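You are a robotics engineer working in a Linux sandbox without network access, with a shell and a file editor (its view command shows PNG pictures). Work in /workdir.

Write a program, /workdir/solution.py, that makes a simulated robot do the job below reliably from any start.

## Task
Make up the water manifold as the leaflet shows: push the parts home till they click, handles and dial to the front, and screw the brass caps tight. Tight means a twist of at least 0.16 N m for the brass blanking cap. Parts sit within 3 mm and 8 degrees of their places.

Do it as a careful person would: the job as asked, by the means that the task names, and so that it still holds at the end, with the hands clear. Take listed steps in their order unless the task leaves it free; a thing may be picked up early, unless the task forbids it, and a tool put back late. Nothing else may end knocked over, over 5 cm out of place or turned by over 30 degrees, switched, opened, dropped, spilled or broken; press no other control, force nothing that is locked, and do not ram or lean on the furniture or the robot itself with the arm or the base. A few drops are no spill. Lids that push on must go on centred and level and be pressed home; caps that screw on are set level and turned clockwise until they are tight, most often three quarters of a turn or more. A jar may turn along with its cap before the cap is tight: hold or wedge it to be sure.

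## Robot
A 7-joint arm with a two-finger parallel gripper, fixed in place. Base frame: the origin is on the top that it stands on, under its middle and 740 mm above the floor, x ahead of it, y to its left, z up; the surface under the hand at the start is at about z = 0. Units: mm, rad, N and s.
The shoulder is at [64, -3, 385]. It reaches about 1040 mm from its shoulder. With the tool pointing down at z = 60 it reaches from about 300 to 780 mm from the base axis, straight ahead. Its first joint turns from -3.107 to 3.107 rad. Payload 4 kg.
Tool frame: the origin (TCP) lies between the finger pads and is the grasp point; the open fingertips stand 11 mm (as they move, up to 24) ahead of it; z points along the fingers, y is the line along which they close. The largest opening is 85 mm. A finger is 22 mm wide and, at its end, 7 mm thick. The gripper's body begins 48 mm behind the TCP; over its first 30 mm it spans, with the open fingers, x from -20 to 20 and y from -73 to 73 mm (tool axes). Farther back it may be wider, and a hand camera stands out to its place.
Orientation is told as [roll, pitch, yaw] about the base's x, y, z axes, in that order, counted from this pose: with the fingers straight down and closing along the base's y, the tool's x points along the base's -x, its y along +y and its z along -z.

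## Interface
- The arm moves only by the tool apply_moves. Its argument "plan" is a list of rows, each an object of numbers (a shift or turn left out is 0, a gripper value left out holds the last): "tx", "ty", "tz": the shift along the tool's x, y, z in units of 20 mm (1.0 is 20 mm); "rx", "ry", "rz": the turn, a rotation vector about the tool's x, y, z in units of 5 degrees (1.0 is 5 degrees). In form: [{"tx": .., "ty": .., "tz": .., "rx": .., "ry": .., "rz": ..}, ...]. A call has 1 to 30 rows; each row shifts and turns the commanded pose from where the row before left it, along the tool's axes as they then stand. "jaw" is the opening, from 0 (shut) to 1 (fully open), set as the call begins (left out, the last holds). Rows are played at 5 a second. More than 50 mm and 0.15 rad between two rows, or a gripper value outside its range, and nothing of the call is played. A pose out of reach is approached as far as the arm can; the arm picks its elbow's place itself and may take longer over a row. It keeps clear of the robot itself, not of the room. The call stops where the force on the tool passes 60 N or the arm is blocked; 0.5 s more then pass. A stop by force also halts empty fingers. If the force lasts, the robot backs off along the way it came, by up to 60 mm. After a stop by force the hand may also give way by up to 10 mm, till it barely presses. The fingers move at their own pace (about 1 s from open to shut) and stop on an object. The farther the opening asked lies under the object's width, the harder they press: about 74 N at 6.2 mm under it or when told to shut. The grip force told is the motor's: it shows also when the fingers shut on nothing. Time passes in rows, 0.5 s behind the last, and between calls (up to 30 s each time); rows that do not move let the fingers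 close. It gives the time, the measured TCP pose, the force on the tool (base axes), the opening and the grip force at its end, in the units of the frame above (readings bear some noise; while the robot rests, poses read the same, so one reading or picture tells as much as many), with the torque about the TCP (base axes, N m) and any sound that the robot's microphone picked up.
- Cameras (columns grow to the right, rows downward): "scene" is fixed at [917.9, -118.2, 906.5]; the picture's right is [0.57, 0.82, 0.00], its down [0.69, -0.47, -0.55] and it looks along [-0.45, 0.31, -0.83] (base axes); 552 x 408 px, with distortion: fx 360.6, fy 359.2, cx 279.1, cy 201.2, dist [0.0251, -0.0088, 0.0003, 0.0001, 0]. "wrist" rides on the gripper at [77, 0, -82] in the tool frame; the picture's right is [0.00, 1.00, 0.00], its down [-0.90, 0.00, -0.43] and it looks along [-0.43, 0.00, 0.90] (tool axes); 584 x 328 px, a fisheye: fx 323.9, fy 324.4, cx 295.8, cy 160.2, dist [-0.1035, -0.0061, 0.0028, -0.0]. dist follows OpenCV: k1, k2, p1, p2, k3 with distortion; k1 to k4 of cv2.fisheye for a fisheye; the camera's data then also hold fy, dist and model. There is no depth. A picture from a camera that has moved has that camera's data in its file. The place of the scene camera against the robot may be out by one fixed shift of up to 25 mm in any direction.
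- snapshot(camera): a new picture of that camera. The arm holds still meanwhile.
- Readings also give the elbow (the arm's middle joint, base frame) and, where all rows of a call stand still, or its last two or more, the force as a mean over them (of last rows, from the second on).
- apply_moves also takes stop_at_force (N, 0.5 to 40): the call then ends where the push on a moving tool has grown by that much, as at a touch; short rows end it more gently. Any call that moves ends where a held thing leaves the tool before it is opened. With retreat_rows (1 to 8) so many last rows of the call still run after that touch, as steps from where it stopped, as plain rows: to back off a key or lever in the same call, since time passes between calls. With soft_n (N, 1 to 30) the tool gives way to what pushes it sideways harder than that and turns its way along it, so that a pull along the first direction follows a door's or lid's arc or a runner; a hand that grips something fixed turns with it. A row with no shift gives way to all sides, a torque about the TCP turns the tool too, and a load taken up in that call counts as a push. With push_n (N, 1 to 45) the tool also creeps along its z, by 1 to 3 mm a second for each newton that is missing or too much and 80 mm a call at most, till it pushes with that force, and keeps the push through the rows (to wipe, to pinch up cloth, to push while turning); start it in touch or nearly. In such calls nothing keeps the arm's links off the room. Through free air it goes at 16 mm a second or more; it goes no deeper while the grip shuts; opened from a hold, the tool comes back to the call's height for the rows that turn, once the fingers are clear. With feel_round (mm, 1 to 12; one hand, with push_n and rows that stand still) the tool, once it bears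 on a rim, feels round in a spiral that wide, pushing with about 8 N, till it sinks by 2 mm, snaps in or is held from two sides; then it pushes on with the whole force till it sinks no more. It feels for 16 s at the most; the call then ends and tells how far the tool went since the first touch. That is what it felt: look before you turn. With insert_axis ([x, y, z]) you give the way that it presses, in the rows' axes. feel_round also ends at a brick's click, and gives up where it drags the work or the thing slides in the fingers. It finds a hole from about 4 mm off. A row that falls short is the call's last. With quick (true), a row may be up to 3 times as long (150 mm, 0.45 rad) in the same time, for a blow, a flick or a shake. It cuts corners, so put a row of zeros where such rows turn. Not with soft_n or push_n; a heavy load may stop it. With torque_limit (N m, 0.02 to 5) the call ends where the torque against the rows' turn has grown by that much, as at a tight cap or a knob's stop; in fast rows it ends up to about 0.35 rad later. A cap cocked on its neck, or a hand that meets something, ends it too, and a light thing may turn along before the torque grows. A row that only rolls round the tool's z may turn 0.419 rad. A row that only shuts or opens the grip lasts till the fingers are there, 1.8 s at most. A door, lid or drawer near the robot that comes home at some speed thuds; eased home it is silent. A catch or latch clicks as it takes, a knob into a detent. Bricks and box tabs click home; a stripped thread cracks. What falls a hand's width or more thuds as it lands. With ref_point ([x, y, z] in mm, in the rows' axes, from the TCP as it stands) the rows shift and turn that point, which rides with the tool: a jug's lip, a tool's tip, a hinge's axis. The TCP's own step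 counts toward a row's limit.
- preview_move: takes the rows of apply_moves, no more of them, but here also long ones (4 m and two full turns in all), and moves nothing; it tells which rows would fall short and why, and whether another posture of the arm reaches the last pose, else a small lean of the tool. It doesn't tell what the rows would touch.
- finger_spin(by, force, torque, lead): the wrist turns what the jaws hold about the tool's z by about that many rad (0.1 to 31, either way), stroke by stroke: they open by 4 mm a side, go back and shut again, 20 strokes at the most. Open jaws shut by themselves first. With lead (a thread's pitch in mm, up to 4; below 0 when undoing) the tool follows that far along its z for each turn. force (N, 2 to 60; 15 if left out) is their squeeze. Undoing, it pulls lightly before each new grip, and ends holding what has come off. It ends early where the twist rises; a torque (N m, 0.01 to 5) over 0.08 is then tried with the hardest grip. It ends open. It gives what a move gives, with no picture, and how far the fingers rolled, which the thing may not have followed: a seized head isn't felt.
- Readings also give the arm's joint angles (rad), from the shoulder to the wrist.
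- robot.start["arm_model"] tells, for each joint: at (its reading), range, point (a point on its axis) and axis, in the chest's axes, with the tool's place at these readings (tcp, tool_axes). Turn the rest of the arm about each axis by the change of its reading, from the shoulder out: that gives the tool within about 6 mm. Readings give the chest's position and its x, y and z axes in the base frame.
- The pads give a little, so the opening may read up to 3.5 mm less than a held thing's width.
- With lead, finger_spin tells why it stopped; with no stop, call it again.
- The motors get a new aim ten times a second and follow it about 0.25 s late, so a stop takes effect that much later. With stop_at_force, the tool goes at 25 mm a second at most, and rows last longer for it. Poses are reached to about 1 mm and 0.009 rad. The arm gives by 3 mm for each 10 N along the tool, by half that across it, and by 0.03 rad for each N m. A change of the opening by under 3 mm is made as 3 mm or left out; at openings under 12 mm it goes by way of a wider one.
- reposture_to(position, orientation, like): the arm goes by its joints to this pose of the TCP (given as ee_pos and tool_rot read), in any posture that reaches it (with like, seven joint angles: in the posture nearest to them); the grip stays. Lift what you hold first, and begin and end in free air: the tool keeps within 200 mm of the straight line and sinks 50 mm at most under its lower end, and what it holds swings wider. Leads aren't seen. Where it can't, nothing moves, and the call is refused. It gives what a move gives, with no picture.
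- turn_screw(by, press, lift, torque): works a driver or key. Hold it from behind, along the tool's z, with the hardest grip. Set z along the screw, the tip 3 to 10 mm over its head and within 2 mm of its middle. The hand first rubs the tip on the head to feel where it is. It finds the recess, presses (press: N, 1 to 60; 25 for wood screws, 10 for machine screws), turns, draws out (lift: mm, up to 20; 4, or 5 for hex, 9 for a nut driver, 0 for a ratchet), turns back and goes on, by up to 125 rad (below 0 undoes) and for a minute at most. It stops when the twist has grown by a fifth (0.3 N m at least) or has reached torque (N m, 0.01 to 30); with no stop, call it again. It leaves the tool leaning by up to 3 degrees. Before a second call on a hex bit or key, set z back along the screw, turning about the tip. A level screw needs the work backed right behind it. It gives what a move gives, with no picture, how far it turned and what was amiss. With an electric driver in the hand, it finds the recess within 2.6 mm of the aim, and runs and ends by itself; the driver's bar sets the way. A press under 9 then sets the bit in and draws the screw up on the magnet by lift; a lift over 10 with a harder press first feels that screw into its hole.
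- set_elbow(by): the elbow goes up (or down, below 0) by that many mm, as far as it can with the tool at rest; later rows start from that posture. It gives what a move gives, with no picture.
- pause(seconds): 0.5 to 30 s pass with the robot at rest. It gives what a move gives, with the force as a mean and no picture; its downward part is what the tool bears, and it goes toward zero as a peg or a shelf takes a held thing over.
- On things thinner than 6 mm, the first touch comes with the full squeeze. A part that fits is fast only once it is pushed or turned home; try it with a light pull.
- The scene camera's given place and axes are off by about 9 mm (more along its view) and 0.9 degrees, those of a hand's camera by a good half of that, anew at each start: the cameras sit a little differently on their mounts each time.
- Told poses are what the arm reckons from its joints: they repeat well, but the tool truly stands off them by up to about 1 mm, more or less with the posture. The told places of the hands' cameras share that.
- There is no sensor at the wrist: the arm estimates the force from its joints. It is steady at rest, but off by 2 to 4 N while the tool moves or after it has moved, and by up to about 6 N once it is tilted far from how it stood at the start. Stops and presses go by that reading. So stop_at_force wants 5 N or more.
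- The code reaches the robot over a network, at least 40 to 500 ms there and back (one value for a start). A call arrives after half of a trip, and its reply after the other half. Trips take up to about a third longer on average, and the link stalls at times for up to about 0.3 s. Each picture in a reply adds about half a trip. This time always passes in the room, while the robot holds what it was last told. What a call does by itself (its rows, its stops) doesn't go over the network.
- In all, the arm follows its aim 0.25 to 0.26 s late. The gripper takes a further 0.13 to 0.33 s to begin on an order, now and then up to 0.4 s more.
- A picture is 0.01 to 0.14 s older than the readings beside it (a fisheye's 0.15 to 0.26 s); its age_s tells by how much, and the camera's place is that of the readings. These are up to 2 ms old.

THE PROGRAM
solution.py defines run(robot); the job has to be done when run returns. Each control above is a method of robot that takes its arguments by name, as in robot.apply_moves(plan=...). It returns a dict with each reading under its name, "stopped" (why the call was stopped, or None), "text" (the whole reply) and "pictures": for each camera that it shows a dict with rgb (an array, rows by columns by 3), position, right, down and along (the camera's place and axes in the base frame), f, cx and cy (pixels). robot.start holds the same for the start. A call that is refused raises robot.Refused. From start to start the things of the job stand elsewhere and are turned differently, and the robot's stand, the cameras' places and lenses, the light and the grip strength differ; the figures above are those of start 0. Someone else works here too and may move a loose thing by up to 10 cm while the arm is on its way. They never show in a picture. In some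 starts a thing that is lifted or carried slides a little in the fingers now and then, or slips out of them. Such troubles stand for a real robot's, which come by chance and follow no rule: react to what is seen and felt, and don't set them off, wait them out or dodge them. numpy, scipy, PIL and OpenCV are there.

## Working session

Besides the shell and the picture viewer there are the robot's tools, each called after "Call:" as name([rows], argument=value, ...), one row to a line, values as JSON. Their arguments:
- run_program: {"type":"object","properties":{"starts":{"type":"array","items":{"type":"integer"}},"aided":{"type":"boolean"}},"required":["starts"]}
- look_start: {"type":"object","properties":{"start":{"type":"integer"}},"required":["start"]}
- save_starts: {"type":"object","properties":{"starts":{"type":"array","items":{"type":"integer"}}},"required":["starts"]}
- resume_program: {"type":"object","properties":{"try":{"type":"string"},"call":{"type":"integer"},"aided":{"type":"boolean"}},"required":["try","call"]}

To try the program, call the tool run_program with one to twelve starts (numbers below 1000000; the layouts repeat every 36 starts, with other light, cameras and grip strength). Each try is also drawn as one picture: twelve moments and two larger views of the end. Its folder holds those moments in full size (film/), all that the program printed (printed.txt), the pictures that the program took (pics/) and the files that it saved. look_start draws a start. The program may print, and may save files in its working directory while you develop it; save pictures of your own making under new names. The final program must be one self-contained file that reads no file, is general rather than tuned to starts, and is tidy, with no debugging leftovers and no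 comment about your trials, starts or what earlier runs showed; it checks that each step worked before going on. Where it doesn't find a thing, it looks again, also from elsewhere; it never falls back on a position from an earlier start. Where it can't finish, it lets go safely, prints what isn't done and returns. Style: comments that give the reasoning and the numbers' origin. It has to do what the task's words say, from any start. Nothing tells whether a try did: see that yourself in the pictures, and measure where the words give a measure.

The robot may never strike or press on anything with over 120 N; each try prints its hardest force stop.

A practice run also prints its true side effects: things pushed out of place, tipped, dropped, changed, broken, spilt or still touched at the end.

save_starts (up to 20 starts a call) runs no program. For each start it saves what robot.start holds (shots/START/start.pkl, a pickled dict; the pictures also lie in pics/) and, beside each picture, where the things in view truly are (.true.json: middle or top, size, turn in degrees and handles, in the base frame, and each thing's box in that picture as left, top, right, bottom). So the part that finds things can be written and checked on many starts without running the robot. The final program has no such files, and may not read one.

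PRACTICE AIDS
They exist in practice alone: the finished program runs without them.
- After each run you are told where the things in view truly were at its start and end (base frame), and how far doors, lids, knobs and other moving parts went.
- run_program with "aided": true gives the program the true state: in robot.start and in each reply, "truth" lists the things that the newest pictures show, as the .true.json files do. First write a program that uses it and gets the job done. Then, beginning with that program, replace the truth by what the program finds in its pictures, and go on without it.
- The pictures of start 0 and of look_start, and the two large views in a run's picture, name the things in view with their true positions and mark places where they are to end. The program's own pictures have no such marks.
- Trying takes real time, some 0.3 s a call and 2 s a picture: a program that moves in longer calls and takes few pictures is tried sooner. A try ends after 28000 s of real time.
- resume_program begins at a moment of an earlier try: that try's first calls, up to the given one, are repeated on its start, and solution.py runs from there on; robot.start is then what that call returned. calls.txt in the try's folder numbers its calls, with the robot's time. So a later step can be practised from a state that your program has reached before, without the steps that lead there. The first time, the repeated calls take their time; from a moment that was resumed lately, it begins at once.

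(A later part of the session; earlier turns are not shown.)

Call:
run_program(starts=[36,38,39,40,42,43,45,46,47,48,49,50], aided=true)

```text
start 36: the program ran to its end; ended at 177 s after 64 calls; force stops 0; side effects: none; picture: runs/029_start36/film.png
truly, at the start (base frame, mm): long copper pipe middle [80.0, 298.0, 54.0], turned 0.0 degrees; short copper pipe middle [224.0, 298.0, 39.0], turned 0.0 degrees; long copper pipe middle [128.0, 298.0, 54.0], turned 0.0 degrees; short copper pipe middle [176.0, 298.0, 39.0], turned 0.0 degrees; blue service valve middle [865.0, 140.0, 14.0], turned 128.0 degrees; red service valve middle [595.0, 397.0, 14.0], turned 78.0 degrees; green service valve middle [640.0, 94.0, 14.0], turned 176.0 degrees; brass blanking cap middle [621.0, 214.0, 9.0], turned 72.0 degrees; brass blanking cap middle [715.0, 202.0, 9.0], turned -107.0 degrees; brass blanking cap middle [736.0, 292.0, 9.0], turned -119.0 degrees; straight coupler middle [315.0, 359.0, 13.0], turned 130.0 degrees; test gauge middle [179.0, 182.0, 12.0], turned -95.0 degrees; manifold leaflet middle [322.0, 519.0, 133.0], turned -7.0 degrees
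truly, at the end (base frame, mm): long copper pipe middle [80.0, 298.0, 54.0], turned 0.0 degrees; short copper pipe middle [224.0, 298.0, 39.0], turned 0.0 degrees; long copper pipe middle [128.0, 298.0, 54.0], turned 0.0 degrees; short copper pipe middle [176.0, 298.0, 39.0], turned 0.0 degrees; blue service valve middle [865.0, 140.0, 14.0], turned 128.0 degrees; green service valve middle [640.0, 94.0, 14.0], turned 176.0 degrees; brass blanking cap middle [621.0, 214.0, 9.0], turned 72.0 degrees; brass blanking cap middle [732.0, 250.0, 9.0], turned -113.0 degrees; brass blanking cap middle [736.0, 292.0, 9.0], turned -119.0 degrees; straight coupler middle [315.0, 359.0, 13.0], turned 130.0 degrees; test gauge middle [179.0, 182.0, 12.0], turned -95.0 degrees; manifold leaflet middle [322.0, 519.0, 133.0], turned -7.0 degrees
TROUBLE survey no place from which to look
left 32 things 17

start 38: the program ran to its end; ended at 113 s after 54 calls; force stops 0; side effects: none; picture: runs/029_start38/film.png
truly, at the start (base frame, mm): long copper pipe middle [298.0, 620.0, 54.0], turned -90.0 degrees; short copper pipe middle [298.0, 476.0, 39.0], turned -90.0 degrees; long copper pipe middle [298.0, 572.0, 54.0], turned -90.0 degrees; short copper pipe middle [298.0, 524.0, 39.0], turned -90.0 degrees; blue service valve middle [42.0, 351.0, 14.0], turned -177.0 degrees; red service valve middle [390.0, -199.0, 14.0], turned -84.0 degrees; green service valve middle [417.0, 80.0, 14.0], turned 122.0 degrees; brass blanking cap middle [242.0, 75.0, 9.0], turned -67.0 degrees; brass blanking cap middle [200.0, -87.0, 9.0], turned -124.0 degrees; brass blanking cap middle [361.0, -120.0, 9.0], turned 114.0 degrees; straight coupler middle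 [363.0, 267.0, 13.0], turned 151.0 degrees; test gauge middle [360.0, 453.0, 12.0], turned -12.0 degrees; manifold leaflet middle [533.0, 357.0, 133.0], turned -97.0 degrees
truly, at the end (base frame, mm): long copper pipe middle [298.0, 620.0, 54.0], turned -90.0 degrees; short copper pipe middle [298.0, 476.0, 39.0], turned -90.0 degrees; long copper pipe middle [298.0, 572.0, 54.0], turned -90.0 degrees; short copper pipe middle [298.0, 524.0, 39.0], turned -90.0 degrees; blue service valve middle [42.0, 351.0, 14.0], turned -177.0 degrees; red service valve middle [390.0, -199.0, 14.0], turned -84.0 degrees; green service valve middle [417.0, 80.0, 14.0], turned 122.0 degrees; brass blanking cap middle [242.0, 75.0, 9.0], turned -67.0 degrees; brass blanking cap middle [200.0, -87.0, 9.0], turned -124.0 degrees; brass blanking cap middle [361.0, -120.0, 9.0], turned 114.0 degrees; straight coupler middle [363.0, 267.0, 13.0], turned 151.0 degrees; test gauge middle [360.0, 453.0, 12.0], turned -12.0 degrees; manifold leaflet middle [533.0, 357.0, 133.0], turned -97.0 degrees
TROUBLE survey no place from which to look
left 58 things 17

start 39: the program ran to its end; ended at 126 s after 54 calls; force stops 0; side effects: none; picture: runs/029_start39/film.png
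truly, at the start (base frame, mm): long copper pipe middle [770.0, 152.0, 54.0], turned -180.0 degrees; short copper pipe middle [626.0, 152.0, 39.0], turned -180.0 degrees; long copper pipe middle [722.0, 152.0, 54.0], turned -180.0 degrees; short copper pipe middle [674.0, 152.0, 39.0], turned -180.0 degrees; blue service valve middle [407.0, 405.0, 14.0], turned 66.0 degrees; red service valve middle [40.0, 293.0, 14.0], turned 2.0 degrees; green service valve middle [329.0, 473.0, 14.0], turned -89.0 degrees; brass blanking cap middle [203.0, 198.0, 9.0], turned 98.0 degrees; brass blanking cap middle [163.0, 86.0, 9.0], turned -49.0 degrees; brass blanking cap middle [174.0, 302.0, 9.0], turned -164.0 degrees; straight coupler middle [554.0, 372.0, 13.0], turned 46.0 degrees; test gauge middle [612.0, 94.0, 12.0], turned -104.0 degrees; manifold leaflet middle [396.0, -83.0, 133.0], turned 173.0 degrees
truly, at the end (base frame, mm): long copper pipe middle [770.0, 152.0, 54.0], turned -180.0 degrees; short copper pipe middle [626.0, 152.0, 39.0], turned -180.0 degrees; long copper pipe middle [722.0, 152.0, 54.0], turned -180.0 degrees; short copper pipe middle [674.0, 152.0, 39.0], turned -180.0 degrees; blue service valve middle [407.0, 405.0, 14.0], turned 66.0 degrees; red service valve middle [40.0, 293.0, 14.0], turned 2.0 degrees; green service valve middle [329.0, 473.0, 14.0], turned -89.0 degrees; brass blanking cap middle [203.0, 198.0, 9.0], turned 98.0 degrees; brass blanking cap middle [163.0, 86.0, 9.0], turned -49.0 degrees; brass blanking cap middle [174.0, 302.0, 9.0], turned -164.0 degrees; straight coupler middle [554.0, 372.0, 13.0], turned 46.0 degrees; test gauge middle [612.0, 94.0, 12.0], turned -104.0 degrees; manifold leaflet middle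 [396.0, -83.0, 133.0], turned 173.0 degrees
TROUBLE survey no place from which to look
left 40 things 17

start 40: the program ran to its end; ended at 127 s after 63 calls; force stops 0; side effects: none; picture: runs/029_start40/film.png
truly, at the start (base frame, mm): long copper pipe middle [80.0, 298.0, 54.0], turned 0.0 degrees; short copper pipe middle [224.0, 298.0, 39.0], turned 0.0 degrees; long copper pipe middle [128.0, 298.0, 54.0], turned 0.0 degrees; short copper pipe middle [176.0, 298.0, 39.0], turned 0.0 degrees; blue service valve middle [524.0, 67.0, 14.0], turned 168.0 degrees; red service valve middle [801.0, 359.0, 14.0], turned -116.0 degrees; green service valve middle [795.0, 20.0, 14.0], turned -170.0 degrees; brass blanking cap middle [637.0, 198.0, 9.0], turned -156.0 degrees; brass blanking cap middle [641.0, 353.0, 9.0], turned 0.0 degrees; brass blanking cap middle [785.0, 165.0, 9.0], turned -20.0 degrees; straight coupler middle [394.0, 6.0, 13.0], turned 78.0 degrees; test gauge middle [-3.0, 332.0, 48.0], turned -50.0 degrees
truly, at the end (base frame, mm): long copper pipe middle [80.0, 298.0, 54.0], turned 0.0 degrees; short copper pipe middle [224.0, 298.0, 39.0], turned 0.0 degrees; long copper pipe middle [128.0, 298.0, 54.0], turned 0.0 degrees; short copper pipe middle [176.0, 298.0, 39.0], turned 0.0 degrees; blue service valve middle [524.0, 67.0, 14.0], turned 168.0 degrees; red service valve middle [801.0, 359.0, 14.0], turned -116.0 degrees; green service valve middle [795.0, 20.0, 14.0], turned -170.0 degrees; brass blanking cap middle [637.0, 198.0, 9.0], turned -156.0 degrees; brass blanking cap middle [641.0, 353.0, 9.0], turned 0.0 degrees; brass blanking cap middle [785.0, 165.0, 9.0], turned -20.0 degrees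; straight coupler middle [394.0, 6.0, 13.0], turned 78.0 degrees; test gauge middle [-3.0, 332.0, 48.0], turned -50.0 degrees; manifold leaflet middle [382.0, 463.0, 133.0], turned 9.0 degrees
TROUBLE survey no place from which to look
left 25 things 17

start 42: the program ran to its end; ended at 140 s after 66 calls; force stops 0; side effects: none; picture: runs/029_start42/film.png
truly, at the start (base frame, mm): long copper pipe middle [267.0, 154.0, 54.0], turned -45.0 degrees; short copper pipe middle [369.0, 52.0, 39.0], turned -45.0 degrees; long copper pipe middle [301.0, 120.0, 54.0], turned -45.0 degrees; short copper pipe middle [335.0, 86.0, 39.0], turned -45.0 degrees; blue service valve middle [539.0, -472.0, 14.0], turned -30.0 degrees; red service valve middle [517.0, -342.0, 14.0], turned -140.0 degrees; green service valve middle [769.0, -185.0, 14.0], turned 168.0 degrees; brass blanking cap middle [610.0, -177.0, 9.0], turned 15.0 degrees; brass blanking cap middle [693.0, -213.0, 9.0], turned 36.0 degrees; brass blanking cap middle [819.0, -367.0, 9.0], turned -15.0 degrees; straight coupler middle [365.0, 151.0, 13.0], turned -73.0 degrees; test gauge middle [477.0, -72.0, 17.0], turned 86.0 degrees; manifold leaflet middle [603.0, 125.0, 133.0], turned -46.0 degrees
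truly, at the end (base frame, mm): long copper pipe middle [267.0, 154.0, 54.0], turned -45.0 degrees; short copper pipe middle [369.0, 52.0, 39.0], turned -45.0 degrees; long copper pipe middle [301.0, 120.0, 54.0], turned -45.0 degrees; short copper pipe middle [335.0, 86.0, 39.0], turned -45.0 degrees; blue service valve middle [539.0, -472.0, 14.0], turned -30.0 degrees; red service valve middle [517.0, -342.0, 14.0], turned -140.0 degrees; green service valve middle [769.0, -185.0, 14.0], turned 168.0 degrees; brass blanking cap middle [610.0, -177.0, 9.0], turned 15.0 degrees; brass blanking cap middle [693.0, -213.0, 9.0], turned 36.0 degrees; brass blanking cap middle [819.0, -367.0, 9.0], turned -15.0 degrees; straight coupler middle [365.0, 151.0, 13.0], turned -73.0 degrees; test gauge middle [477.0, -72.0, 17.0], turned 86.0 degrees; manifold leaflet middle [603.0, 125.0, 133.0], turned -46.0 degrees
left 38 things 17

start 43: the program ran to its end; ended at 142 s after 62 calls; force stops 0; side effects: none; picture: runs/029_start43/film.png
truly, at the start (base frame, mm): long copper pipe middle [80.0, 298.0, 54.0], turned 0.0 degrees; short copper pipe middle [224.0, 298.0, 39.0], turned 0.0 degrees; long copper pipe middle [128.0, 298.0, 54.0], turned 0.0 degrees; short copper pipe middle [176.0, 298.0, 39.0], turned 0.0 degrees; blue service valve middle [389.0, 84.0, 14.0], turned 102.0 degrees; red service valve middle [575.0, 131.0, 14.0], turned -107.0 degrees; green service valve middle [499.0, 55.0, 14.0], turned -1.0 degrees; brass blanking cap middle [607.0, 338.0, 9.0], turned -166.0 degrees; brass blanking cap middle [782.0, 285.0, 9.0], turned 27.0 degrees; brass blanking cap middle [802.0, 161.0, 9.0], turned 66.0 degrees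; straight coupler middle [260.0, 140.0, 13.0], turned 71.0 degrees; test gauge middle [357.0, 337.0, 12.0], turned 26.0 degrees; manifold leaflet middle [385.0, 520.0, 133.0], turned 0.0 degrees
truly, at the end (base frame, mm): long copper pipe middle [80.0, 298.0, 54.0], turned 0.0 degrees; short copper pipe middle [224.0, 298.0, 39.0], turned 0.0 degrees; long copper pipe middle [128.0, 298.0, 54.0], turned 0.0 degrees; short copper pipe middle [176.0, 298.0, 39.0], turned 0.0 degrees; blue service valve middle [389.0, 84.0, 14.0], turned 102.0 degrees; red service valve middle [575.0, 131.0, 14.0], turned -107.0 degrees; green service valve middle [499.0, 55.0, 14.0], turned -1.0 degrees; brass blanking cap middle [607.0, 338.0, 9.0], turned -166.0 degrees; brass blanking cap middle [782.0, 285.0, 9.0], turned 27.0 degrees; brass blanking cap middle [802.0, 161.0, 9.0], turned 66.0 degrees; straight coupler middle [260.0, 140.0, 13.0], turned 71.0 degrees; test gauge middle [357.0, 337.0, 12.0], turned 26.0 degrees; manifold leaflet middle [385.0, 520.0, 133.0], turned 0.0 degrees
TROUBLE survey no place from which to look
left 25 things 17

start 45: the program ran to its end; ended at 152 s after 71 calls; force stops 0; side effects: none; picture: runs/029_start45/film.png
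truly, at the start (base frame, mm): long copper pipe middle [298.0, 20.0, 54.0], turned -90.0 degrees; short copper pipe middle [298.0, -124.0, 39.0], turned -90.0 degrees; long copper pipe middle [298.0, -28.0, 54.0], turned -90.0 degrees; short copper pipe middle [298.0, -76.0, 39.0], turned -90.0 degrees; blue service valve middle [211.0, -531.0, 14.0], turned 148.0 degrees; red service valve middle [173.0, -753.0, 14.0], turned -23.0 degrees; green service valve middle [34.0, -552.0, 14.0], turned 71.0 degrees; brass blanking cap middle [352.0, -571.0, 9.0], turned -124.0 degrees; brass blanking cap middle [257.0, -640.0, 9.0], turned -65.0 degrees; brass blanking cap middle [354.0, -746.0, 9.0], turned -29.0 degrees; straight coupler middle [432.0, -53.0, 13.0], turned -174.0 degrees; test gauge middle [349.0, -229.0, 12.0], turned -175.0 degrees; manifold leaflet middle [528.0, -355.0, 133.0], turned -97.0 degrees
truly, at the end (base frame, mm): long copper pipe middle [298.0, 20.0, 54.0], turned -90.0 degrees; short copper pipe middle [298.0, -124.0, 39.0], turned -90.0 degrees; long copper pipe middle [298.0, -28.0, 54.0], turned -90.0 degrees; short copper pipe middle [298.0, -76.0, 39.0], turned -90.0 degrees; blue service valve middle [211.0, -531.0, 14.0], turned 148.0 degrees; red service valve middle [173.0, -753.0, 14.0], turned -23.0 degrees; green service valve middle [34.0, -552.0, 14.0], turned 71.0 degrees; brass blanking cap middle [352.0, -571.0, 9.0], turned -124.0 degrees; brass blanking cap middle [257.0, -640.0, 9.0], turned -65.0 degrees; brass blanking cap middle [354.0, -746.0, 9.0], turned -29.0 degrees; straight coupler middle [432.0, -53.0, 13.0], turned -174.0 degrees; test gauge middle [349.0, -229.0, 12.0], turned -175.0 degrees;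 manifold leaflet middle [528.0, -355.0, 133.0], turned -97.0 degrees
left 45 things 17

start 46: the program ran to its end; ended at 137 s after 65 calls; force stops 0; side effects: none; picture: runs/029_start46/film.png
truly, at the start (base frame, mm): long copper pipe middle [649.0, 228.0, 54.0], turned -135.0 degrees; short copper pipe middle [547.0, 126.0, 39.0], turned -135.0 degrees; long copper pipe middle [615.0, 194.0, 54.0], turned -135.0 degrees; short copper pipe middle [581.0, 160.0, 39.0], turned -135.0 degrees; blue service valve middle [219.0, -350.0, 14.0], turned -103.0 degrees; red service valve middle [-83.0, -185.0, 14.0], turned -155.0 degrees; green service valve middle [410.0, -20.0, 14.0], turned -132.0 degrees; brass blanking cap middle [209.0, -133.0, 9.0], turned -180.0 degrees; brass blanking cap middle [299.0, -208.0, 9.0], turned -126.0 degrees; straight coupler middle [534.0, 36.0, 13.0], turned -95.0 degrees; test gauge middle [745.0, 84.0, 12.0], turned 108.0 degrees; manifold leaflet middle [529.0, -227.0, 133.0], turned -128.0 degrees
truly, at the end (base frame, mm): long copper pipe middle [649.0, 228.0, 54.0], turned -135.0 degrees; short copper pipe middle [547.0, 126.0, 39.0], turned -135.0 degrees; long copper pipe middle [615.0, 194.0, 54.0], turned -135.0 degrees; short copper pipe middle [581.0, 160.0, 39.0], turned -135.0 degrees; blue service valve middle [219.0, -350.0, 14.0], turned -103.0 degrees; red service valve middle [-83.0, -185.0, 14.0], turned -155.0 degrees; green service valve middle [410.0, -20.0, 14.0], turned -132.0 degrees; brass blanking cap middle [209.0, -133.0, 9.0], turned -180.0 degrees; brass blanking cap middle [299.0, -208.0, 9.0], turned -126.0 degrees; straight coupler middle [534.0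, 36.0, 13.0], turned -95.0 degrees; test gauge middle [745.0, 84.0, 12.0], turned 108.0 degrees; manifold leaflet middle [529.0, -227.0, 133.0], turned -128.0 degrees
TROUBLE survey no place from which to look
left 76 things 17

start 47: the program ran to its end; ended at 116 s after 58 calls; force stops 0; side effects: none; picture: runs/029_start47/film.png
truly, at the start (base frame, mm): long copper pipe middle [80.0, 298.0, 54.0], turned 0.0 degrees; short copper pipe middle [224.0, 298.0, 39.0], turned 0.0 degrees; long copper pipe middle [128.0, 298.0, 54.0], turned 0.0 degrees; short copper pipe middle [176.0, 298.0, 39.0], turned 0.0 degrees; blue service valve middle [544.0, 47.0, 14.0], turned 101.0 degrees; red service valve middle [763.0, 113.0, 14.0], turned -41.0 degrees; green service valve middle [785.0, 337.0, 14.0], turned -27.0 degrees; brass blanking cap middle [611.0, 156.0, 9.0], turned -96.0 degrees; brass blanking cap middle [734.0, 208.0, 9.0], turned -8.0 degrees; brass blanking cap middle [814.0, 222.0, 9.0], turned -18.0 degrees; straight coupler middle [180.0, 364.0, 13.0], turned 65.0 degrees; test gauge middle [336.0, 114.0, 16.0], turned 3.0 degrees; manifold leaflet middle [461.0, 504.0, 133.0], turned 19.0 degrees
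truly, at the end (base frame, mm): long copper pipe middle [80.0, 298.0, 54.0], turned 0.0 degrees; short copper pipe middle [224.0, 298.0, 39.0], turned 0.0 degrees; long copper pipe middle [128.0, 298.0, 54.0], turned 0.0 degrees; short copper pipe middle [176.0, 298.0, 39.0], turned 0.0 degrees; blue service valve middle [544.0, 47.0, 14.0], turned 101.0 degrees; red service valve middle [763.0, 113.0, 14.0], turned -41.0 degrees; green service valve middle [785.0, 337.0, 14.0], turned -27.0 degrees; brass blanking cap middle [611.0, 156.0, 9.0], turned -96.0 degrees; brass blanking cap middle [734.0, 208.0, 9.0], turned -8.0 degrees; brass blanking cap middle [814.0, 222.0, 9.0], turned -18.0 degrees; straight coupler middle [180.0, 364.0, 13.0], turned 65.0 degrees; test gauge middle [336.0, 114.0, 16.0], turned 3.0 degrees
TROUBLE survey no place from which to look
left 21 things 17

start 48: the program ran to its end; ended at 138 s after 61 calls; force stops 0; side effects: none; picture: runs/029_start48/film.png
truly, at the start (base frame, mm): long copper pipe middle [80.0, 248.0, 54.0], turned 0.0 degrees; short copper pipe middle [224.0, 248.0, 39.0], turned 0.0 degrees; long copper pipe middle [128.0, 248.0, 54.0], turned 0.0 degrees; short copper pipe middle [176.0, 248.0, 39.0], turned 0.0 degrees; blue service valve middle [562.0, 294.0, 14.0], turned -179.0 degrees; red service valve middle [538.0, 77.0, 14.0], turned -129.0 degrees; green service valve middle [660.0, 78.0, 14.0], turned -49.0 degrees; brass blanking cap middle [675.0, 209.0, 9.0], turned -90.0 degrees; brass blanking cap middle [619.0, 358.0, 9.0], turned 100.0 degrees; brass blanking cap middle [854.0, 88.0, 9.0], turned -114.0 degrees; straight coupler middle [456.0, 245.0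, 13.0], turned 118.0 degrees; test gauge middle [239.0, 26.0, 12.0], turned 155.0 degrees
truly, at the end (base frame, mm): long copper pipe middle [80.0, 248.0, 54.0], turned 0.0 degrees; short copper pipe middle [224.0, 248.0, 39.0], turned 0.0 degrees; long copper pipe middle [128.0, 248.0, 54.0], turned 0.0 degrees; short copper pipe middle [176.0, 248.0, 39.0], turned 0.0 degrees; blue service valve middle [562.0, 294.0, 14.0], turned -179.0 degrees; red service valve middle [538.0, 77.0, 14.0], turned -129.0 degrees; green service valve middle [660.0, 78.0, 14.0], turned -49.0 degrees; brass blanking cap middle [675.0, 209.0, 9.0], turned -90.0 degrees; brass blanking cap middle [619.0, 358.0, 9.0], turned 100.0 degrees; brass blanking cap middle [854.0, 88.0, 9.0], turned -114.0 degrees; test gauge middle [239.0, 26.0, 12.0], turned 155.0 degrees; manifold leaflet middle [364.0, 462.0, 133.0], turned 1.0 degrees
TROUBLE survey no place from which to look
left 43 things 17
NO HOLD coupler

start 49: the program ran to its end; ended at 173 s after 67 calls; force stops 0; side effects: none; picture: runs/029_start49/film.png
truly, at the start (base frame, mm): long copper pipe middle [80.0, 298.0, 54.0], turned 0.0 degrees; short copper pipe middle [224.0, 298.0, 39.0], turned 0.0 degrees; long copper pipe middle [128.0, 298.0, 54.0], turned 0.0 degrees; short copper pipe middle [176.0, 298.0, 39.0], turned 0.0 degrees; blue service valve middle [444.0, 18.0, 14.0], turned -127.0 degrees; red service valve middle [848.0, 178.0, 14.0], turned 126.0 degrees; green service valve middle [593.0, -18.0, 14.0], turned 152.0 degrees; brass blanking cap middle [610.0, 161.0, 9.0], turned 58.0 degrees; brass blanking cap middle [681.0, 169.0, 9.0], turned 90.0 degrees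; brass blanking cap middle [838.0, 330.0, 9.0], turned -11.0 degrees; straight coupler middle [477.0, 97.0, 13.0], turned -126.0 degrees; test gauge middle [326.0, 95.0, 12.0], turned -119.0 degrees; manifold leaflet middle [434.0, 499.0, 133.0], turned -4.0 degrees
truly, at the end (base frame, mm): long copper pipe middle [80.0, 298.0, 54.0], turned 0.0 degrees; short copper pipe middle [224.0, 298.0, 39.0], turned 0.0 degrees; long copper pipe middle [128.0, 298.0, 54.0], turned 0.0 degrees; blue service valve middle [444.0, 18.0, 14.0], turned -127.0 degrees; red service valve middle [848.0, 178.0, 14.0], turned 126.0 degrees; green service valve middle [593.0, -18.0, 14.0], turned 152.0 degrees; brass blanking cap middle [610.0, 161.0, 9.0], turned 58.0 degrees; brass blanking cap middle [681.0, 169.0, 9.0], turned 90.0 degrees; brass blanking cap middle [838.0, 330.0, 9.0], turned -11.0 degrees; straight coupler middle [477.0, 97.0, 13.0], turned -126.0 degrees; test gauge middle [326.0, 95.0, 12.0], turned -119.0 degrees; manifold leaflet middle [434.0, 499.0, 133.0], turned -4.0 degrees
TROUBLE survey no place from which to look
left 25 things 17
TROUBLE hover gauge out of reach

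start 50: the program ran to its end; ended at 187 s after 76 calls; force stops 0; side effects: none; picture: runs/029_start50/film.png
truly, at the start (base frame, mm): long copper pipe middle [197.0, 225.0, 54.0], turned -45.0 degrees; short copper pipe middle [298.0, 123.0, 39.0], turned -45.0 degrees; long copper pipe middle [230.0, 191.0, 54.0], turned -45.0 degrees; short copper pipe middle [264.0, 157.0, 39.0], turned -45.0 degrees; blue service valve middle [496.0, -337.0, 14.0], turned 75.0 degrees; red service valve middle [587.0, -387.0, 14.0], turned -93.0 degrees; green service valve middle [553.0, -90.0, 14.0], turned -98.0 degrees; brass blanking cap middle [608.0, -140.0, 9.0], turned -42.0 degrees; brass blanking cap middle [673.0, -224.0, 9.0], turned -43.0 degrees; brass blanking cap middle [817.0, -348.0, 9.0], turned 64.0 degrees; straight coupler middle [256.0, -137.0, 13.0], turned 102.0 degrees; test gauge middle [275.0, 310.0, 12.0], turned 16.0 degrees; manifold leaflet middle [593.0, 176.0, 133.0], turned -35.0 degrees
truly, at the end (base frame, mm): long copper pipe middle [197.0, 225.0, 54.0], turned -45.0 degrees; short copper pipe middle [298.0, 123.0, 39.0], turned -45.0 degrees; long copper pipe middle [230.0, 191.0, 54.0], turned -45.0 degrees; short copper pipe middle [264.0, 157.0, 39.0], turned -45.0 degrees; blue service valve middle [496.0, -337.0, 14.0], turned 75.0 degrees; red service valve middle [587.0, -387.0, 14.0], turned -93.0 degrees; green service valve middle [553.0, -90.0, 14.0], turned -98.0 degrees; brass blanking cap middle [608.0, -140.0, 9.0], turned -42.0 degrees; brass blanking cap middle [673.0, -224.0, 9.0], turned -43.0 degrees; brass blanking cap middle [817.0, -348.0, 9.0], turned 64.0 degrees; straight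 coupler middle [256.0, -137.0, 13.0], turned 102.0 degrees; test gauge middle [275.0, 310.0, 12.0], turned 16.0 degrees; manifold leaflet middle [593.0, 176.0, 133.0], turned -35.0 degrees
left 47 things 17
```

Call:
run_program(starts=[51,52,53,54,55,56,57,58,59,60,61,62], aided=true)

```text
start 51: the program ran to its end; ended at 143 s after 69 calls; force stops 0; side effects: none; picture: runs/030_start51/film.png
truly, at the start (base frame, mm): long copper pipe middle [130.0, 248.0, 54.0], turned 0.0 degrees; short copper pipe middle [274.0, 248.0, 39.0], turned 0.0 degrees; long copper pipe middle [178.0, 248.0, 54.0], turned 0.0 degrees; short copper pipe middle [226.0, 248.0, 39.0], turned 0.0 degrees; blue service valve middle [603.0, 86.0, 14.0], turned -118.0 degrees; red service valve middle [745.0, -37.0, 14.0], turned -119.0 degrees; green service valve middle [752.0, 404.0, 14.0], turned -150.0 degrees; brass blanking cap middle [706.0, 268.0, 9.0], turned -64.0 degrees; brass blanking cap middle [786.0, 299.0, 9.0], turned 39.0 degrees; brass blanking cap middle [768.0, 126.0, 9.0], turned -146.0 degrees; straight coupler middle [361.0, 9.0, 13.0], turned 162.0 degrees; test gauge middle [184.0, 70.0, 12.0], turned -50.0 degrees; manifold leaflet middle [456.0, 473.0, 133.0], turned -16.0 degrees
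truly, at the end (base frame, mm): long copper pipe middle [130.0, 248.0, 54.0], turned 0.0 degrees; short copper pipe middle [274.0, 248.0, 39.0], turned 0.0 degrees; long copper pipe middle [178.0, 248.0, 54.0], turned 0.0 degrees; short copper pipe middle [226.0, 248.0, 39.0], turned 0.0 degrees; blue service valve middle [603.0, 86.0, 14.0], turned -118.0 degrees; red service valve middle [745.0, -37.0, 14.0], turned -119.0 degrees; green service valve middle [752.0, 404.0, 14.0], turned -150.0 degrees; brass blanking cap middle [706.0, 268.0, 9.0], turned -64.0 degrees; brass blanking cap middle [786.0, 299.0, 9.0], turned 39.0 degrees; brass blanking cap middle [768.0, 126.0, 9.0], turned -146.0 degrees; straight coupler middle [361.0, 9.0, 13.0], turned 162.0 degrees; test gauge middle [184.0, 70.0, 12.0], turned -50.0 degrees
TROUBLE survey no place from which to look
left 16 things 17
NO HOLD blue valve
NO HOLD green valve

start 52: the program ran to its end; ended at 114 s after 61 calls; force stops 0; side effects: none; picture: runs/030_start52/film.png
truly, at the start (base frame, mm): long copper pipe middle [303.0, 119.0, 54.0], turned -45.0 degrees; short copper pipe middle [404.0, 17.0, 39.0], turned -45.0 degrees; long copper pipe middle [337.0, 85.0, 54.0], turned -45.0 degrees; short copper pipe middle [371.0, 51.0, 39.0], turned -45.0 degrees; blue service valve middle [454.0, -283.0, 14.0], turned 48.0 degrees; red service valve middle [601.0, -360.0, 14.0], turned 70.0 degrees; green service valve middle [670.0, -239.0, 14.0], turned 30.0 degrees; brass blanking cap middle [646.0, -307.0, 9.0], turned -58.0 degrees; brass blanking cap middle [790.0, -341.0, 9.0], turned -44.0 degrees; brass blanking cap middle [766.0, -537.0, 9.0], turned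 -74.0 degrees; straight coupler middle [259.0, 81.0, 13.0], turned 94.0 degrees; test gauge middle [346.0, -175.0, 12.0], turned -99.0 degrees; manifold leaflet middle [723.0, -67.0, 133.0], turned -44.0 degrees
truly, at the end (base frame, mm): long copper pipe middle [303.0, 119.0, 54.0], turned -45.0 degrees; short copper pipe middle [404.0, 17.0, 39.0], turned -45.0 degrees; long copper pipe middle [337.0, 85.0, 54.0], turned -45.0 degrees; short copper pipe middle [371.0, 51.0, 39.0], turned -45.0 degrees; blue service valve middle [454.0, -283.0, 14.0], turned 48.0 degrees; red service valve middle [601.0, -360.0, 14.0], turned 70.0 degrees; green service valve middle [670.0, -239.0, 14.0], turned 30.0 degrees; brass blanking cap middle [646.0, -307.0, 9.0], turned -58.0 degrees; brass blanking cap middle [790.0, -341.0, 9.0], turned -44.0 degrees; brass blanking cap middle [766.0, -537.0, 9.0], turned -74.0 degrees; straight coupler middle [259.0, 81.0, 13.0], turned 94.0 degrees; test gauge middle [346.0, -175.0, 12.0], turned -99.0 degrees; manifold leaflet middle [723.0, -67.0, 133.0], turned -44.0 degrees
left 29 things 17
NO HOLD coupler

start 53: the program ran to its end; ended at 124 s after 60 calls; force stops 0; side effects: none; picture: runs/030_start53/film.png
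truly, at the start (base frame, mm): long copper pipe middle [130.0, 248.0, 54.0], turned 0.0 degrees; short copper pipe middle [274.0, 248.0, 39.0], turned 0.0 degrees; long copper pipe middle [178.0, 248.0, 54.0], turned 0.0 degrees; short copper pipe middle [226.0, 248.0, 39.0], turned 0.0 degrees; blue service valve middle [565.0, 68.0, 14.0], turned -179.0 degrees; red service valve middle [781.0, 295.0, 14.0], turned 171.0 degrees; green service valve middle [487.0, 269.0, 14.0], turned -83.0 degrees; brass blanking cap middle [626.0, 252.0, 9.0], turned 122.0 degrees; brass blanking cap middle [773.0, 137.0, 9.0], turned -9.0 degrees; brass blanking cap middle [809.0, 219.0, 9.0], turned 118.0 degrees; straight coupler middle [68.0, 440.0, 13.0], turned 159.0 degrees; test gauge middle [159.0, 347.0, 12.0], turned 140.0 degrees
truly, at the end (base frame, mm): long copper pipe middle [130.0, 248.0, 54.0], turned 0.0 degrees; short copper pipe middle [274.0, 248.0, 39.0], turned 0.0 degrees; long copper pipe middle [178.0, 248.0, 54.0], turned 0.0 degrees; short copper pipe middle [226.0, 248.0, 39.0], turned 0.0 degrees; blue service valve middle [565.0, 68.0, 14.0], turned -179.0 degrees; red service valve middle [781.0, 295.0, 14.0], turned 171.0 degrees; green service valve middle [487.0, 269.0, 14.0], turned -83.0 degrees; brass blanking cap middle [626.0, 252.0, 9.0], turned 122.0 degrees; brass blanking cap middle [773.0, 137.0, 9.0], turned -9.0 degrees; brass blanking cap middle [809.0, 219.0, 9.0], turned 118.0 degrees; straight coupler middle [68.0, 440.0, 13.0], turned 159.0 degrees; test gauge middle [159.0, 347.0, 12.0], turned 140.0 degrees; manifold leaflet middle [569.0, 472.0, 133.0], turned 3.0 degrees
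TROUBLE survey no place from which to look
left 27 things 17

start 54: the program ran to its end; ended at 106 s after 54 calls; force stops 0; side effects: none; picture: runs/030_start54/film.png
truly, at the start (base frame, mm): long copper pipe middle [80.0, 298.0, 54.0], turned 0.0 degrees; short copper pipe middle [224.0, 298.0, 39.0], turned 0.0 degrees; long copper pipe middle [128.0, 298.0, 54.0], turned 0.0 degrees; short copper pipe middle [176.0, 298.0, 39.0], turned 0.0 degrees; blue service valve middle [520.0, -16.0, 14.0], turned 118.0 degrees; red service valve middle [640.0, 121.0, 14.0], turned 116.0 degrees; green service valve middle [581.0, 323.0, 14.0], turned 126.0 degrees; brass blanking cap middle [630.0, 200.0, 9.0], turned -51.0 degrees; brass blanking cap middle [751.0, 206.0, 9.0], turned -34.0 degrees; brass blanking cap middle [836.0, 183.0, 9.0], turned -21.0 degrees; straight coupler middle [271.0, 356.0, 13.0], turned 88.0 degrees; test gauge middle [226.0, 74.0, 12.0], turned -4.0 degrees; manifold leaflet middle [440.0, 521.0, 133.0], turned 4.0 degrees
truly, at the end (base frame, mm): long copper pipe middle [80.0, 298.0, 54.0], turned 0.0 degrees; short copper pipe middle [224.0, 298.0, 39.0], turned 0.0 degrees; long copper pipe middle [128.0, 298.0, 54.0], turned 0.0 degrees; short copper pipe middle [176.0, 298.0, 39.0], turned 0.0 degrees; blue service valve middle [520.0, -16.0, 14.0], turned 118.0 degrees; red service valve middle [640.0, 121.0, 14.0], turned 116.0 degrees; green service valve middle [581.0, 323.0, 14.0], turned 126.0 degrees; brass blanking cap middle [630.0, 200.0, 9.0], turned -51.0 degrees; brass blanking cap middle [751.0, 206.0, 9.0], turned -34.0 degrees; brass blanking cap middle [836.0, 183.0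, 9.0], turned -21.0 degrees; straight coupler middle [271.0, 356.0, 13.0], turned 88.0 degrees; test gauge middle [226.0, 74.0, 12.0], turned -4.0 degrees
TROUBLE survey no place from which to look
left 23 things 17

start 55: the program ran to its end; ended at 159 s after 67 calls; force stops 0; side effects: none; picture: runs/030_start55/film.png
truly, at the start (base frame, mm): long copper pipe middle [197.0, 225.0, 54.0], turned -45.0 degrees; short copper pipe middle [298.0, 123.0, 39.0], turned -45.0 degrees; long copper pipe middle [230.0, 191.0, 54.0], turned -45.0 degrees; short copper pipe middle [264.0, 157.0, 39.0], turned -45.0 degrees; blue service valve middle [535.0, -441.0, 14.0], turned -159.0 degrees; red service valve middle [653.0, -410.0, 14.0], turned 143.0 degrees; green service valve middle [371.0, 39.0, 14.0], turned -137.0 degrees; brass blanking cap middle [552.0, -134.0, 9.0], turned 168.0 degrees; brass blanking cap middle [628.0, -287.0, 9.0], turned -70.0 degrees; brass blanking cap middle [721.0, -250.0, 9.0], turned -155.0 degrees; straight coupler middle [213.0, 275.0, 13.0], turned 33.0 degrees; test gauge middle [375.0, 226.0, 12.0], turned -4.0 degrees; manifold leaflet middle [613.0, 42.0, 133.0], turned -36.0 degrees
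truly, at the end (base frame, mm): long copper pipe middle [197.0, 225.0, 54.0], turned -45.0 degrees; short copper pipe middle [298.0, 123.0, 39.0], turned -45.0 degrees; long copper pipe middle [230.0, 191.0, 54.0], turned -45.0 degrees; short copper pipe middle [264.0, 157.0, 39.0], turned -45.0 degrees; blue service valve middle [535.0, -441.0, 14.0], turned -159.0 degrees; green service valve middle [371.0, 39.0, 14.0], turned -137.0 degrees; straight coupler middle [213.0, 275.0, 13.0], turned 33.0 degrees; test gauge middle [375.0, 226.0, 12.0], turned -4.0 degrees; manifold leaflet middle [613.0, 42.0, 133.0], turned -36.0 degrees
left 57 things 17
NO HOLD green valve

start 56: the program ran to its end; ended at 112 s after 55 calls; force stops 0; side effects: none; picture: runs/030_start56/film.png
truly, at the start (base frame, mm): long copper pipe middle [720.0, -198.0, 54.0], turned -180.0 degrees; short copper pipe middle [576.0, -198.0, 39.0], turned -180.0 degrees; long copper pipe middle [672.0, -198.0, 54.0], turned -180.0 degrees; short copper pipe middle [624.0, -198.0, 39.0], turned -180.0 degrees; blue service valve middle [218.0, -259.0, 14.0], turned 33.0 degrees; red service valve middle [167.0, -68.0, 14.0], turned 48.0 degrees; green service valve middle [323.0, 7.0, 14.0], turned -55.0 degrees; brass blanking cap middle [181.0, -164.0, 9.0], turned -146.0 degrees; brass blanking cap middle [39.0, -173.0, 9.0], turned 144.0 degrees; brass blanking cap middle [37.0, -292.0, 9.0], turned -107.0 degrees; straight coupler middle [502.0, 135.0, 13.0], turned 96.0 degrees; test gauge middle [602.0, -147.0, 12.0], turned 92.0 degrees; manifold leaflet middle [498.0, -380.0, 133.0], turned 173.0 degrees
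truly, at the end (base frame, mm): long copper pipe middle [720.0, -198.0, 54.0], turned -180.0 degrees; short copper pipe middle [576.0, -198.0, 39.0], turned -180.0 degrees; long copper pipe middle [672.0, -198.0, 54.0], turned -180.0 degrees; short copper pipe middle [624.0, -198.0, 39.0], turned -180.0 degrees; blue service valve middle [218.0, -259.0, 14.0], turned 33.0 degrees; red service valve middle [167.0, -68.0, 14.0], turned 48.0 degrees; green service valve middle [323.0, 7.0, 14.0], turned -55.0 degrees; brass blanking cap middle [181.0, -164.0, 9.0], turned -146.0 degrees; brass blanking cap middle [39.0, -173.0, 9.0], turned 144.0 degrees; brass blanking cap middle [37.0, -292.0, 9.0], turned -107.0 degrees; straight coupler middle [502.0, 135.0, 13.0], turned 96.0 degrees; test gauge middle [602.0, -147.0, 12.0], turned 92.0 degrees; manifold leaflet middle [498.0, -380.0, 133.0], turned 173.0 degrees
TROUBLE survey no place from which to look
left 43 things 17
NO HOLD gauge

start 57: the program ran to its end; ended at 164 s after 63 calls; force stops 0; side effects: none; picture: runs/030_start57/film.png
truly, at the start (base frame, mm): long copper pipe middle [649.0, 228.0, 54.0], turned -135.0 degrees; short copper pipe middle [547.0, 126.0, 39.0], turned -135.0 degrees; long copper pipe middle [615.0, 194.0, 54.0], turned -135.0 degrees; short copper pipe middle [581.0, 160.0, 39.0], turned -135.0 degrees; red service valve middle [157.0, 125.0, 14.0], turned 146.0 degrees; green service valve middle [109.0, -254.0, 14.0], turned -166.0 degrees; brass blanking cap middle [275.0, -157.0, 9.0], turned -132.0 degrees; brass blanking cap middle [121.0, -158.0, 9.0], turned -166.0 degrees; brass blanking cap middle [145.0, -440.0, 9.0], turned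 66.0 degrees; straight coupler middle [320.0, 292.0, 13.0], turned 127.0 degrees; test gauge middle [705.0, 60.0, 12.0], turned -68.0 degrees; manifold leaflet middle [535.0, -184.0, 133.0], turned -125.0 degrees
truly, at the end (base frame, mm): long copper pipe middle [649.0, 228.0, 54.0], turned -135.0 degrees; short copper pipe middle [547.0, 126.0, 39.0], turned -135.0 degrees; long copper pipe middle [615.0, 194.0, 54.0], turned -135.0 degrees; short copper pipe middle [581.0, 160.0, 39.0], turned -135.0 degrees; red service valve middle [157.0, 125.0, 14.0], turned 146.0 degrees; green service valve middle [109.0, -254.0, 14.0], turned -166.0 degrees; brass blanking cap middle [275.0, -157.0, 9.0], turned -132.0 degrees; brass blanking cap middle [121.0, -158.0, 9.0], turned -166.0 degrees; straight coupler middle [320.0, 292.0, 13.0], turned 127.0 degrees; test gauge middle [705.0, 60.0, 12.0], turned -68.0 degrees; manifold leaflet middle [535.0, -184.0, 133.0], turned -125.0 degrees
TROUBLE survey no place from which to look
left 80 things 17
NO HOLD red valve

start 58: the program ran to its end; ended at 172 s after 85 calls; force stops 0; side effects: none; picture: runs/030_start58/film.png
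truly, at the start (base frame, mm): long copper pipe middle [298.0, 20.0, 54.0], turned -90.0 degrees; short copper pipe middle [298.0, -124.0, 39.0], turned -90.0 degrees; long copper pipe middle [298.0, -28.0, 54.0], turned -90.0 degrees; short copper pipe middle [298.0, -76.0, 39.0], turned -90.0 degrees; blue service valve middle [340.0, -617.0, 14.0], turned -136.0 degrees; red service valve middle [129.0, -385.0, 14.0], turned -16.0 degrees; green service valve middle [6.0, -723.0, 14.0], turned -120.0 degrees; brass blanking cap middle [157.0, -541.0, 9.0], turned -44.0 degrees; brass blanking cap middle [191.0, -610.0, 9.0], turned -125.0 degrees; brass blanking cap middle [217.0, -705.0, 9.0], turned -98.0 degrees; straight coupler middle [351.0, 175.0, 13.0], turned -149.0 degrees; test gauge middle [469.0, -45.0, 12.0], turned -29.0 degrees; manifold leaflet middle [537.0, -343.0, 133.0], turned -88.0 degrees
truly, at the end (base frame, mm): long copper pipe middle [298.0, 20.0, 54.0], turned -90.0 degrees; short copper pipe middle [298.0, -124.0, 39.0], turned -90.0 degrees; long copper pipe middle [298.0, -28.0, 54.0], turned -90.0 degrees; short copper pipe middle [298.0, -76.0, 39.0], turned -90.0 degrees; blue service valve middle [340.0, -617.0, 14.0], turned -136.0 degrees; red service valve middle [129.0, -385.0, 14.0], turned -16.0 degrees; green service valve middle [6.0, -723.0, 14.0], turned -120.0 degrees; brass blanking cap middle [157.0, -541.0, 9.0], turned -44.0 degrees; brass blanking cap middle [191.0, -610.0, 9.0], turned -125.0 degrees; brass blanking cap middle [217.0, -705.0, 9.0], turned -98.0 degrees; straight coupler middle [351.0, 175.0, 13.0], turned -149.0 degrees; test gauge middle [469.0, -45.0, 12.0], turned -29.0 degrees;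 manifold leaflet middle [537.0, -343.0, 133.0], turned -88.0 degrees
left 22 things 17

start 59: the program ran to its end; ended at 133 s after 64 calls; force stops 0; side effects: none; picture: runs/030_start59/film.png
truly, at the start (base frame, mm): long copper pipe middle [267.0, 154.0, 54.0], turned -45.0 degrees; short copper pipe middle [369.0, 52.0, 39.0], turned -45.0 degrees; long copper pipe middle [301.0, 120.0, 54.0], turned -45.0 degrees; short copper pipe middle [335.0, 86.0, 39.0], turned -45.0 degrees; blue service valve middle [605.0, -494.0, 14.0], turned 10.0 degrees; red service valve middle [664.0, -608.0, 14.0], turned 121.0 degrees; green service valve middle [524.0, -44.0, 14.0], turned -59.0 degrees; brass blanking cap middle [611.0, -111.0, 9.0], turned -133.0 degrees; brass blanking cap middle [670.0, -440.0, 9.0], turned -55.0 degrees; brass blanking cap middle [677.0, -344.0, 9.0], turned 156.0 degrees; straight coupler middle [398.0, -277.0, 13.0], turned 5.0 degrees; test gauge middle [334.0, 213.0, 12.0], turned -137.0 degrees; manifold leaflet middle [722.0, 14.0, 133.0], turned -38.0 degrees
truly, at the end (base frame, mm): long copper pipe middle [267.0, 154.0, 54.0], turned -45.0 degrees; short copper pipe middle [369.0, 52.0, 39.0], turned -45.0 degrees; long copper pipe middle [301.0, 120.0, 54.0], turned -45.0 degrees; short copper pipe middle [335.0, 86.0, 39.0], turned -45.0 degrees; blue service valve middle [605.0, -494.0, 14.0], turned 10.0 degrees; red service valve middle [664.0, -608.0, 14.0], turned 121.0 degrees; green service valve middle [524.0, -44.0, 14.0], turned -59.0 degrees; brass blanking cap middle [611.0, -111.0, 9.0], turned -133.0 degrees; brass blanking cap middle [670.0, -440.0, 9.0], turned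 -55.0 degrees; brass blanking cap middle [677.0, -344.0, 9.0], turned 156.0 degrees; straight coupler middle [398.0, -277.0, 13.0], turned 5.0 degrees; test gauge middle [334.0, 213.0, 12.0], turned -137.0 degrees
left 39 things 17

start 60: the program ran to its end; ended at 117 s after 58 calls; force stops 0; side effects: none; picture: runs/030_start60/film.png
truly, at the start (base frame, mm): long copper pipe middle [80.0, 298.0, 54.0], turned 0.0 degrees; short copper pipe middle [224.0, 298.0, 39.0], turned 0.0 degrees; long copper pipe middle [128.0, 298.0, 54.0], turned 0.0 degrees; short copper pipe middle [176.0, 298.0, 39.0], turned 0.0 degrees; blue service valve middle [782.0, 4.0, 14.0], turned 158.0 degrees; red service valve middle [780.0, 177.0, 14.0], turned 166.0 degrees; green service valve middle [575.0, 123.0, 14.0], turned -129.0 degrees; brass blanking cap middle [605.0, 309.0, 9.0], turned -11.0 degrees; brass blanking cap middle [702.0, 266.0, 9.0], turned 20.0 degrees; straight coupler middle [216.0, 92.0, 13.0], turned -52.0 degrees; test gauge middle [67.0, 423.0, 12.0], turned 19.0 degrees
truly, at the end (base frame, mm): long copper pipe middle [80.0, 298.0, 54.0], turned 0.0 degrees; short copper pipe middle [224.0, 298.0, 39.0], turned 0.0 degrees; long copper pipe middle [128.0, 298.0, 54.0], turned 0.0 degrees; short copper pipe middle [176.0, 298.0, 39.0], turned 0.0 degrees; blue service valve middle [782.0, 4.0, 14.0], turned 158.0 degrees; red service valve middle [780.0, 177.0, 14.0], turned 166.0 degrees; green service valve middle [575.0, 123.0, 14.0], turned -129.0 degrees; brass blanking cap middle [605.0, 309.0, 9.0], turned -11.0 degrees; brass blanking cap middle [702.0, 266.0, 9.0], turned 20.0 degrees; brass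 blanking cap middle [886.0, 267.0, 9.0], turned 153.0 degrees; straight coupler middle [216.0, 92.0, 13.0], turned -52.0 degrees; test gauge middle [67.0, 423.0, 12.0], turned 19.0 degrees; manifold leaflet middle [463.0, 483.0, 133.0], turned -3.0 degrees
TROUBLE survey no place from which to look
left 51 things 17

start 61: the program ran to its end; ended at 150 s after 63 calls; force stops 0; side effects: none; picture: runs/030_start61/film.png
truly, at the start (base frame, mm): long copper pipe middle [649.0, 228.0, 54.0], turned -135.0 degrees; short copper pipe middle [547.0, 126.0, 39.0], turned -135.0 degrees; long copper pipe middle [615.0, 194.0, 54.0], turned -135.0 degrees; short copper pipe middle [581.0, 160.0, 39.0], turned -135.0 degrees; blue service valve middle [200.0, -72.0, 15.0], turned 32.0 degrees; red service valve middle [146.0, -321.0, 14.0], turned -169.0 degrees; green service valve middle [372.0, -77.0, 14.0], turned 131.0 degrees; brass blanking cap middle [289.0, -220.0, 9.0], turned -61.0 degrees; brass blanking cap middle [129.0, -213.0, 9.0], turned 158.0 degrees; brass blanking cap middle [36.0, -306.0, 9.0], turned -154.0 degrees; straight coupler middle [570.0, 291.0, 13.0], turned 14.0 degrees; test gauge middle [640.0, 78.0, 12.0], turned -174.0 degrees; manifold leaflet middle [516.0, -232.0, 133.0], turned -130.0 degrees
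truly, at the end (base frame, mm): long copper pipe middle [649.0, 228.0, 54.0], turned -135.0 degrees; short copper pipe middle [547.0, 126.0, 39.0], turned -135.0 degrees; long copper pipe middle [615.0, 194.0, 54.0], turned -135.0 degrees; short copper pipe middle [581.0, 160.0, 39.0], turned -135.0 degrees; blue service valve middle [200.0, -72.0, 15.0], turned 32.0 degrees; red service valve middle [146.0, -321.0, 14.0], turned -169.0 degrees; green service valve middle [372.0, -77.0, 14.0], turned 131.0 degrees; brass blanking cap middle [289.0, -220.0, 9.0], turned -61.0 degrees; brass blanking cap middle [129.0, -213.0, 9.0], turned 158.0 degrees; brass blanking cap middle [36.0, -306.0, 9.0], turned -154.0 degrees; straight coupler middle [570.0, 291.0, 13.0], turned 14.0 degrees; test gauge middle [640.0, 78.0, 12.0], turned -174.0 degrees; manifold leaflet middle [516.0, -232.0, 133.0], turned -130.0 degrees
TROUBLE survey no place from which to look
left 81 things 17
NO HOLD blue valve

start 62: the program ran to its end; ended at 130 s after 63 calls; force stops 0; side effects: none; picture: runs/030_start62/film.png
truly, at the start (base frame, mm): long copper pipe middle [298.0, 20.0, 54.0], turned -90.0 degrees; short copper pipe middle [298.0, -124.0, 39.0], turned -90.0 degrees; long copper pipe middle [298.0, -28.0, 54.0], turned -90.0 degrees; short copper pipe middle [298.0, -76.0, 39.0], turned -90.0 degrees; blue service valve middle [342.0, -460.0, 14.0], turned 139.0 degrees; red service valve middle [95.0, -699.0, 14.0], turned 10.0 degrees; green service valve middle [185.0, -670.0, 14.0], turned -25.0 degrees; brass blanking cap middle [207.0, -543.0, 9.0], turned -95.0 degrees; brass blanking cap middle [249.0, -623.0, 9.0], turned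 -179.0 degrees; brass blanking cap middle [251.0, -766.0, 9.0], turned -47.0 degrees; straight coupler middle [332.0, -273.0, 13.0], turned 143.0 degrees; test gauge middle [355.0, -102.0, 12.0], turned 146.0 degrees; manifold leaflet middle [529.0, -291.0, 133.0], turned -90.0 degrees
truly, at the end (base frame, mm): long copper pipe middle [298.0, 20.0, 54.0], turned -90.0 degrees; short copper pipe middle [298.0, -124.0, 39.0], turned -90.0 degrees; long copper pipe middle [298.0, -28.0, 54.0], turned -90.0 degrees; short copper pipe middle [298.0, -76.0, 39.0], turned -90.0 degrees; blue service valve middle [342.0, -460.0, 14.0], turned 139.0 degrees; red service valve middle [95.0, -699.0, 14.0], turned 10.0 degrees; green service valve middle [185.0, -670.0, 14.0], turned -25.0 degrees; brass blanking cap middle [207.0, -543.0, 9.0], turned -95.0 degrees; brass blanking cap middle [249.0, -623.0, 9.0], turned -179.0 degrees; brass blanking cap middle [251.0, -766.0, 9.0], turned -47.0 degrees; straight coupler middle [332.0, -273.0, 13.0], turned 143.0 degrees; test gauge middle [355.0, -102.0, 12.0], turned 146.0 degrees; manifold leaflet middle [529.0, -291.0, 133.0], turned -90.0 degrees
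left 30 things 17
```

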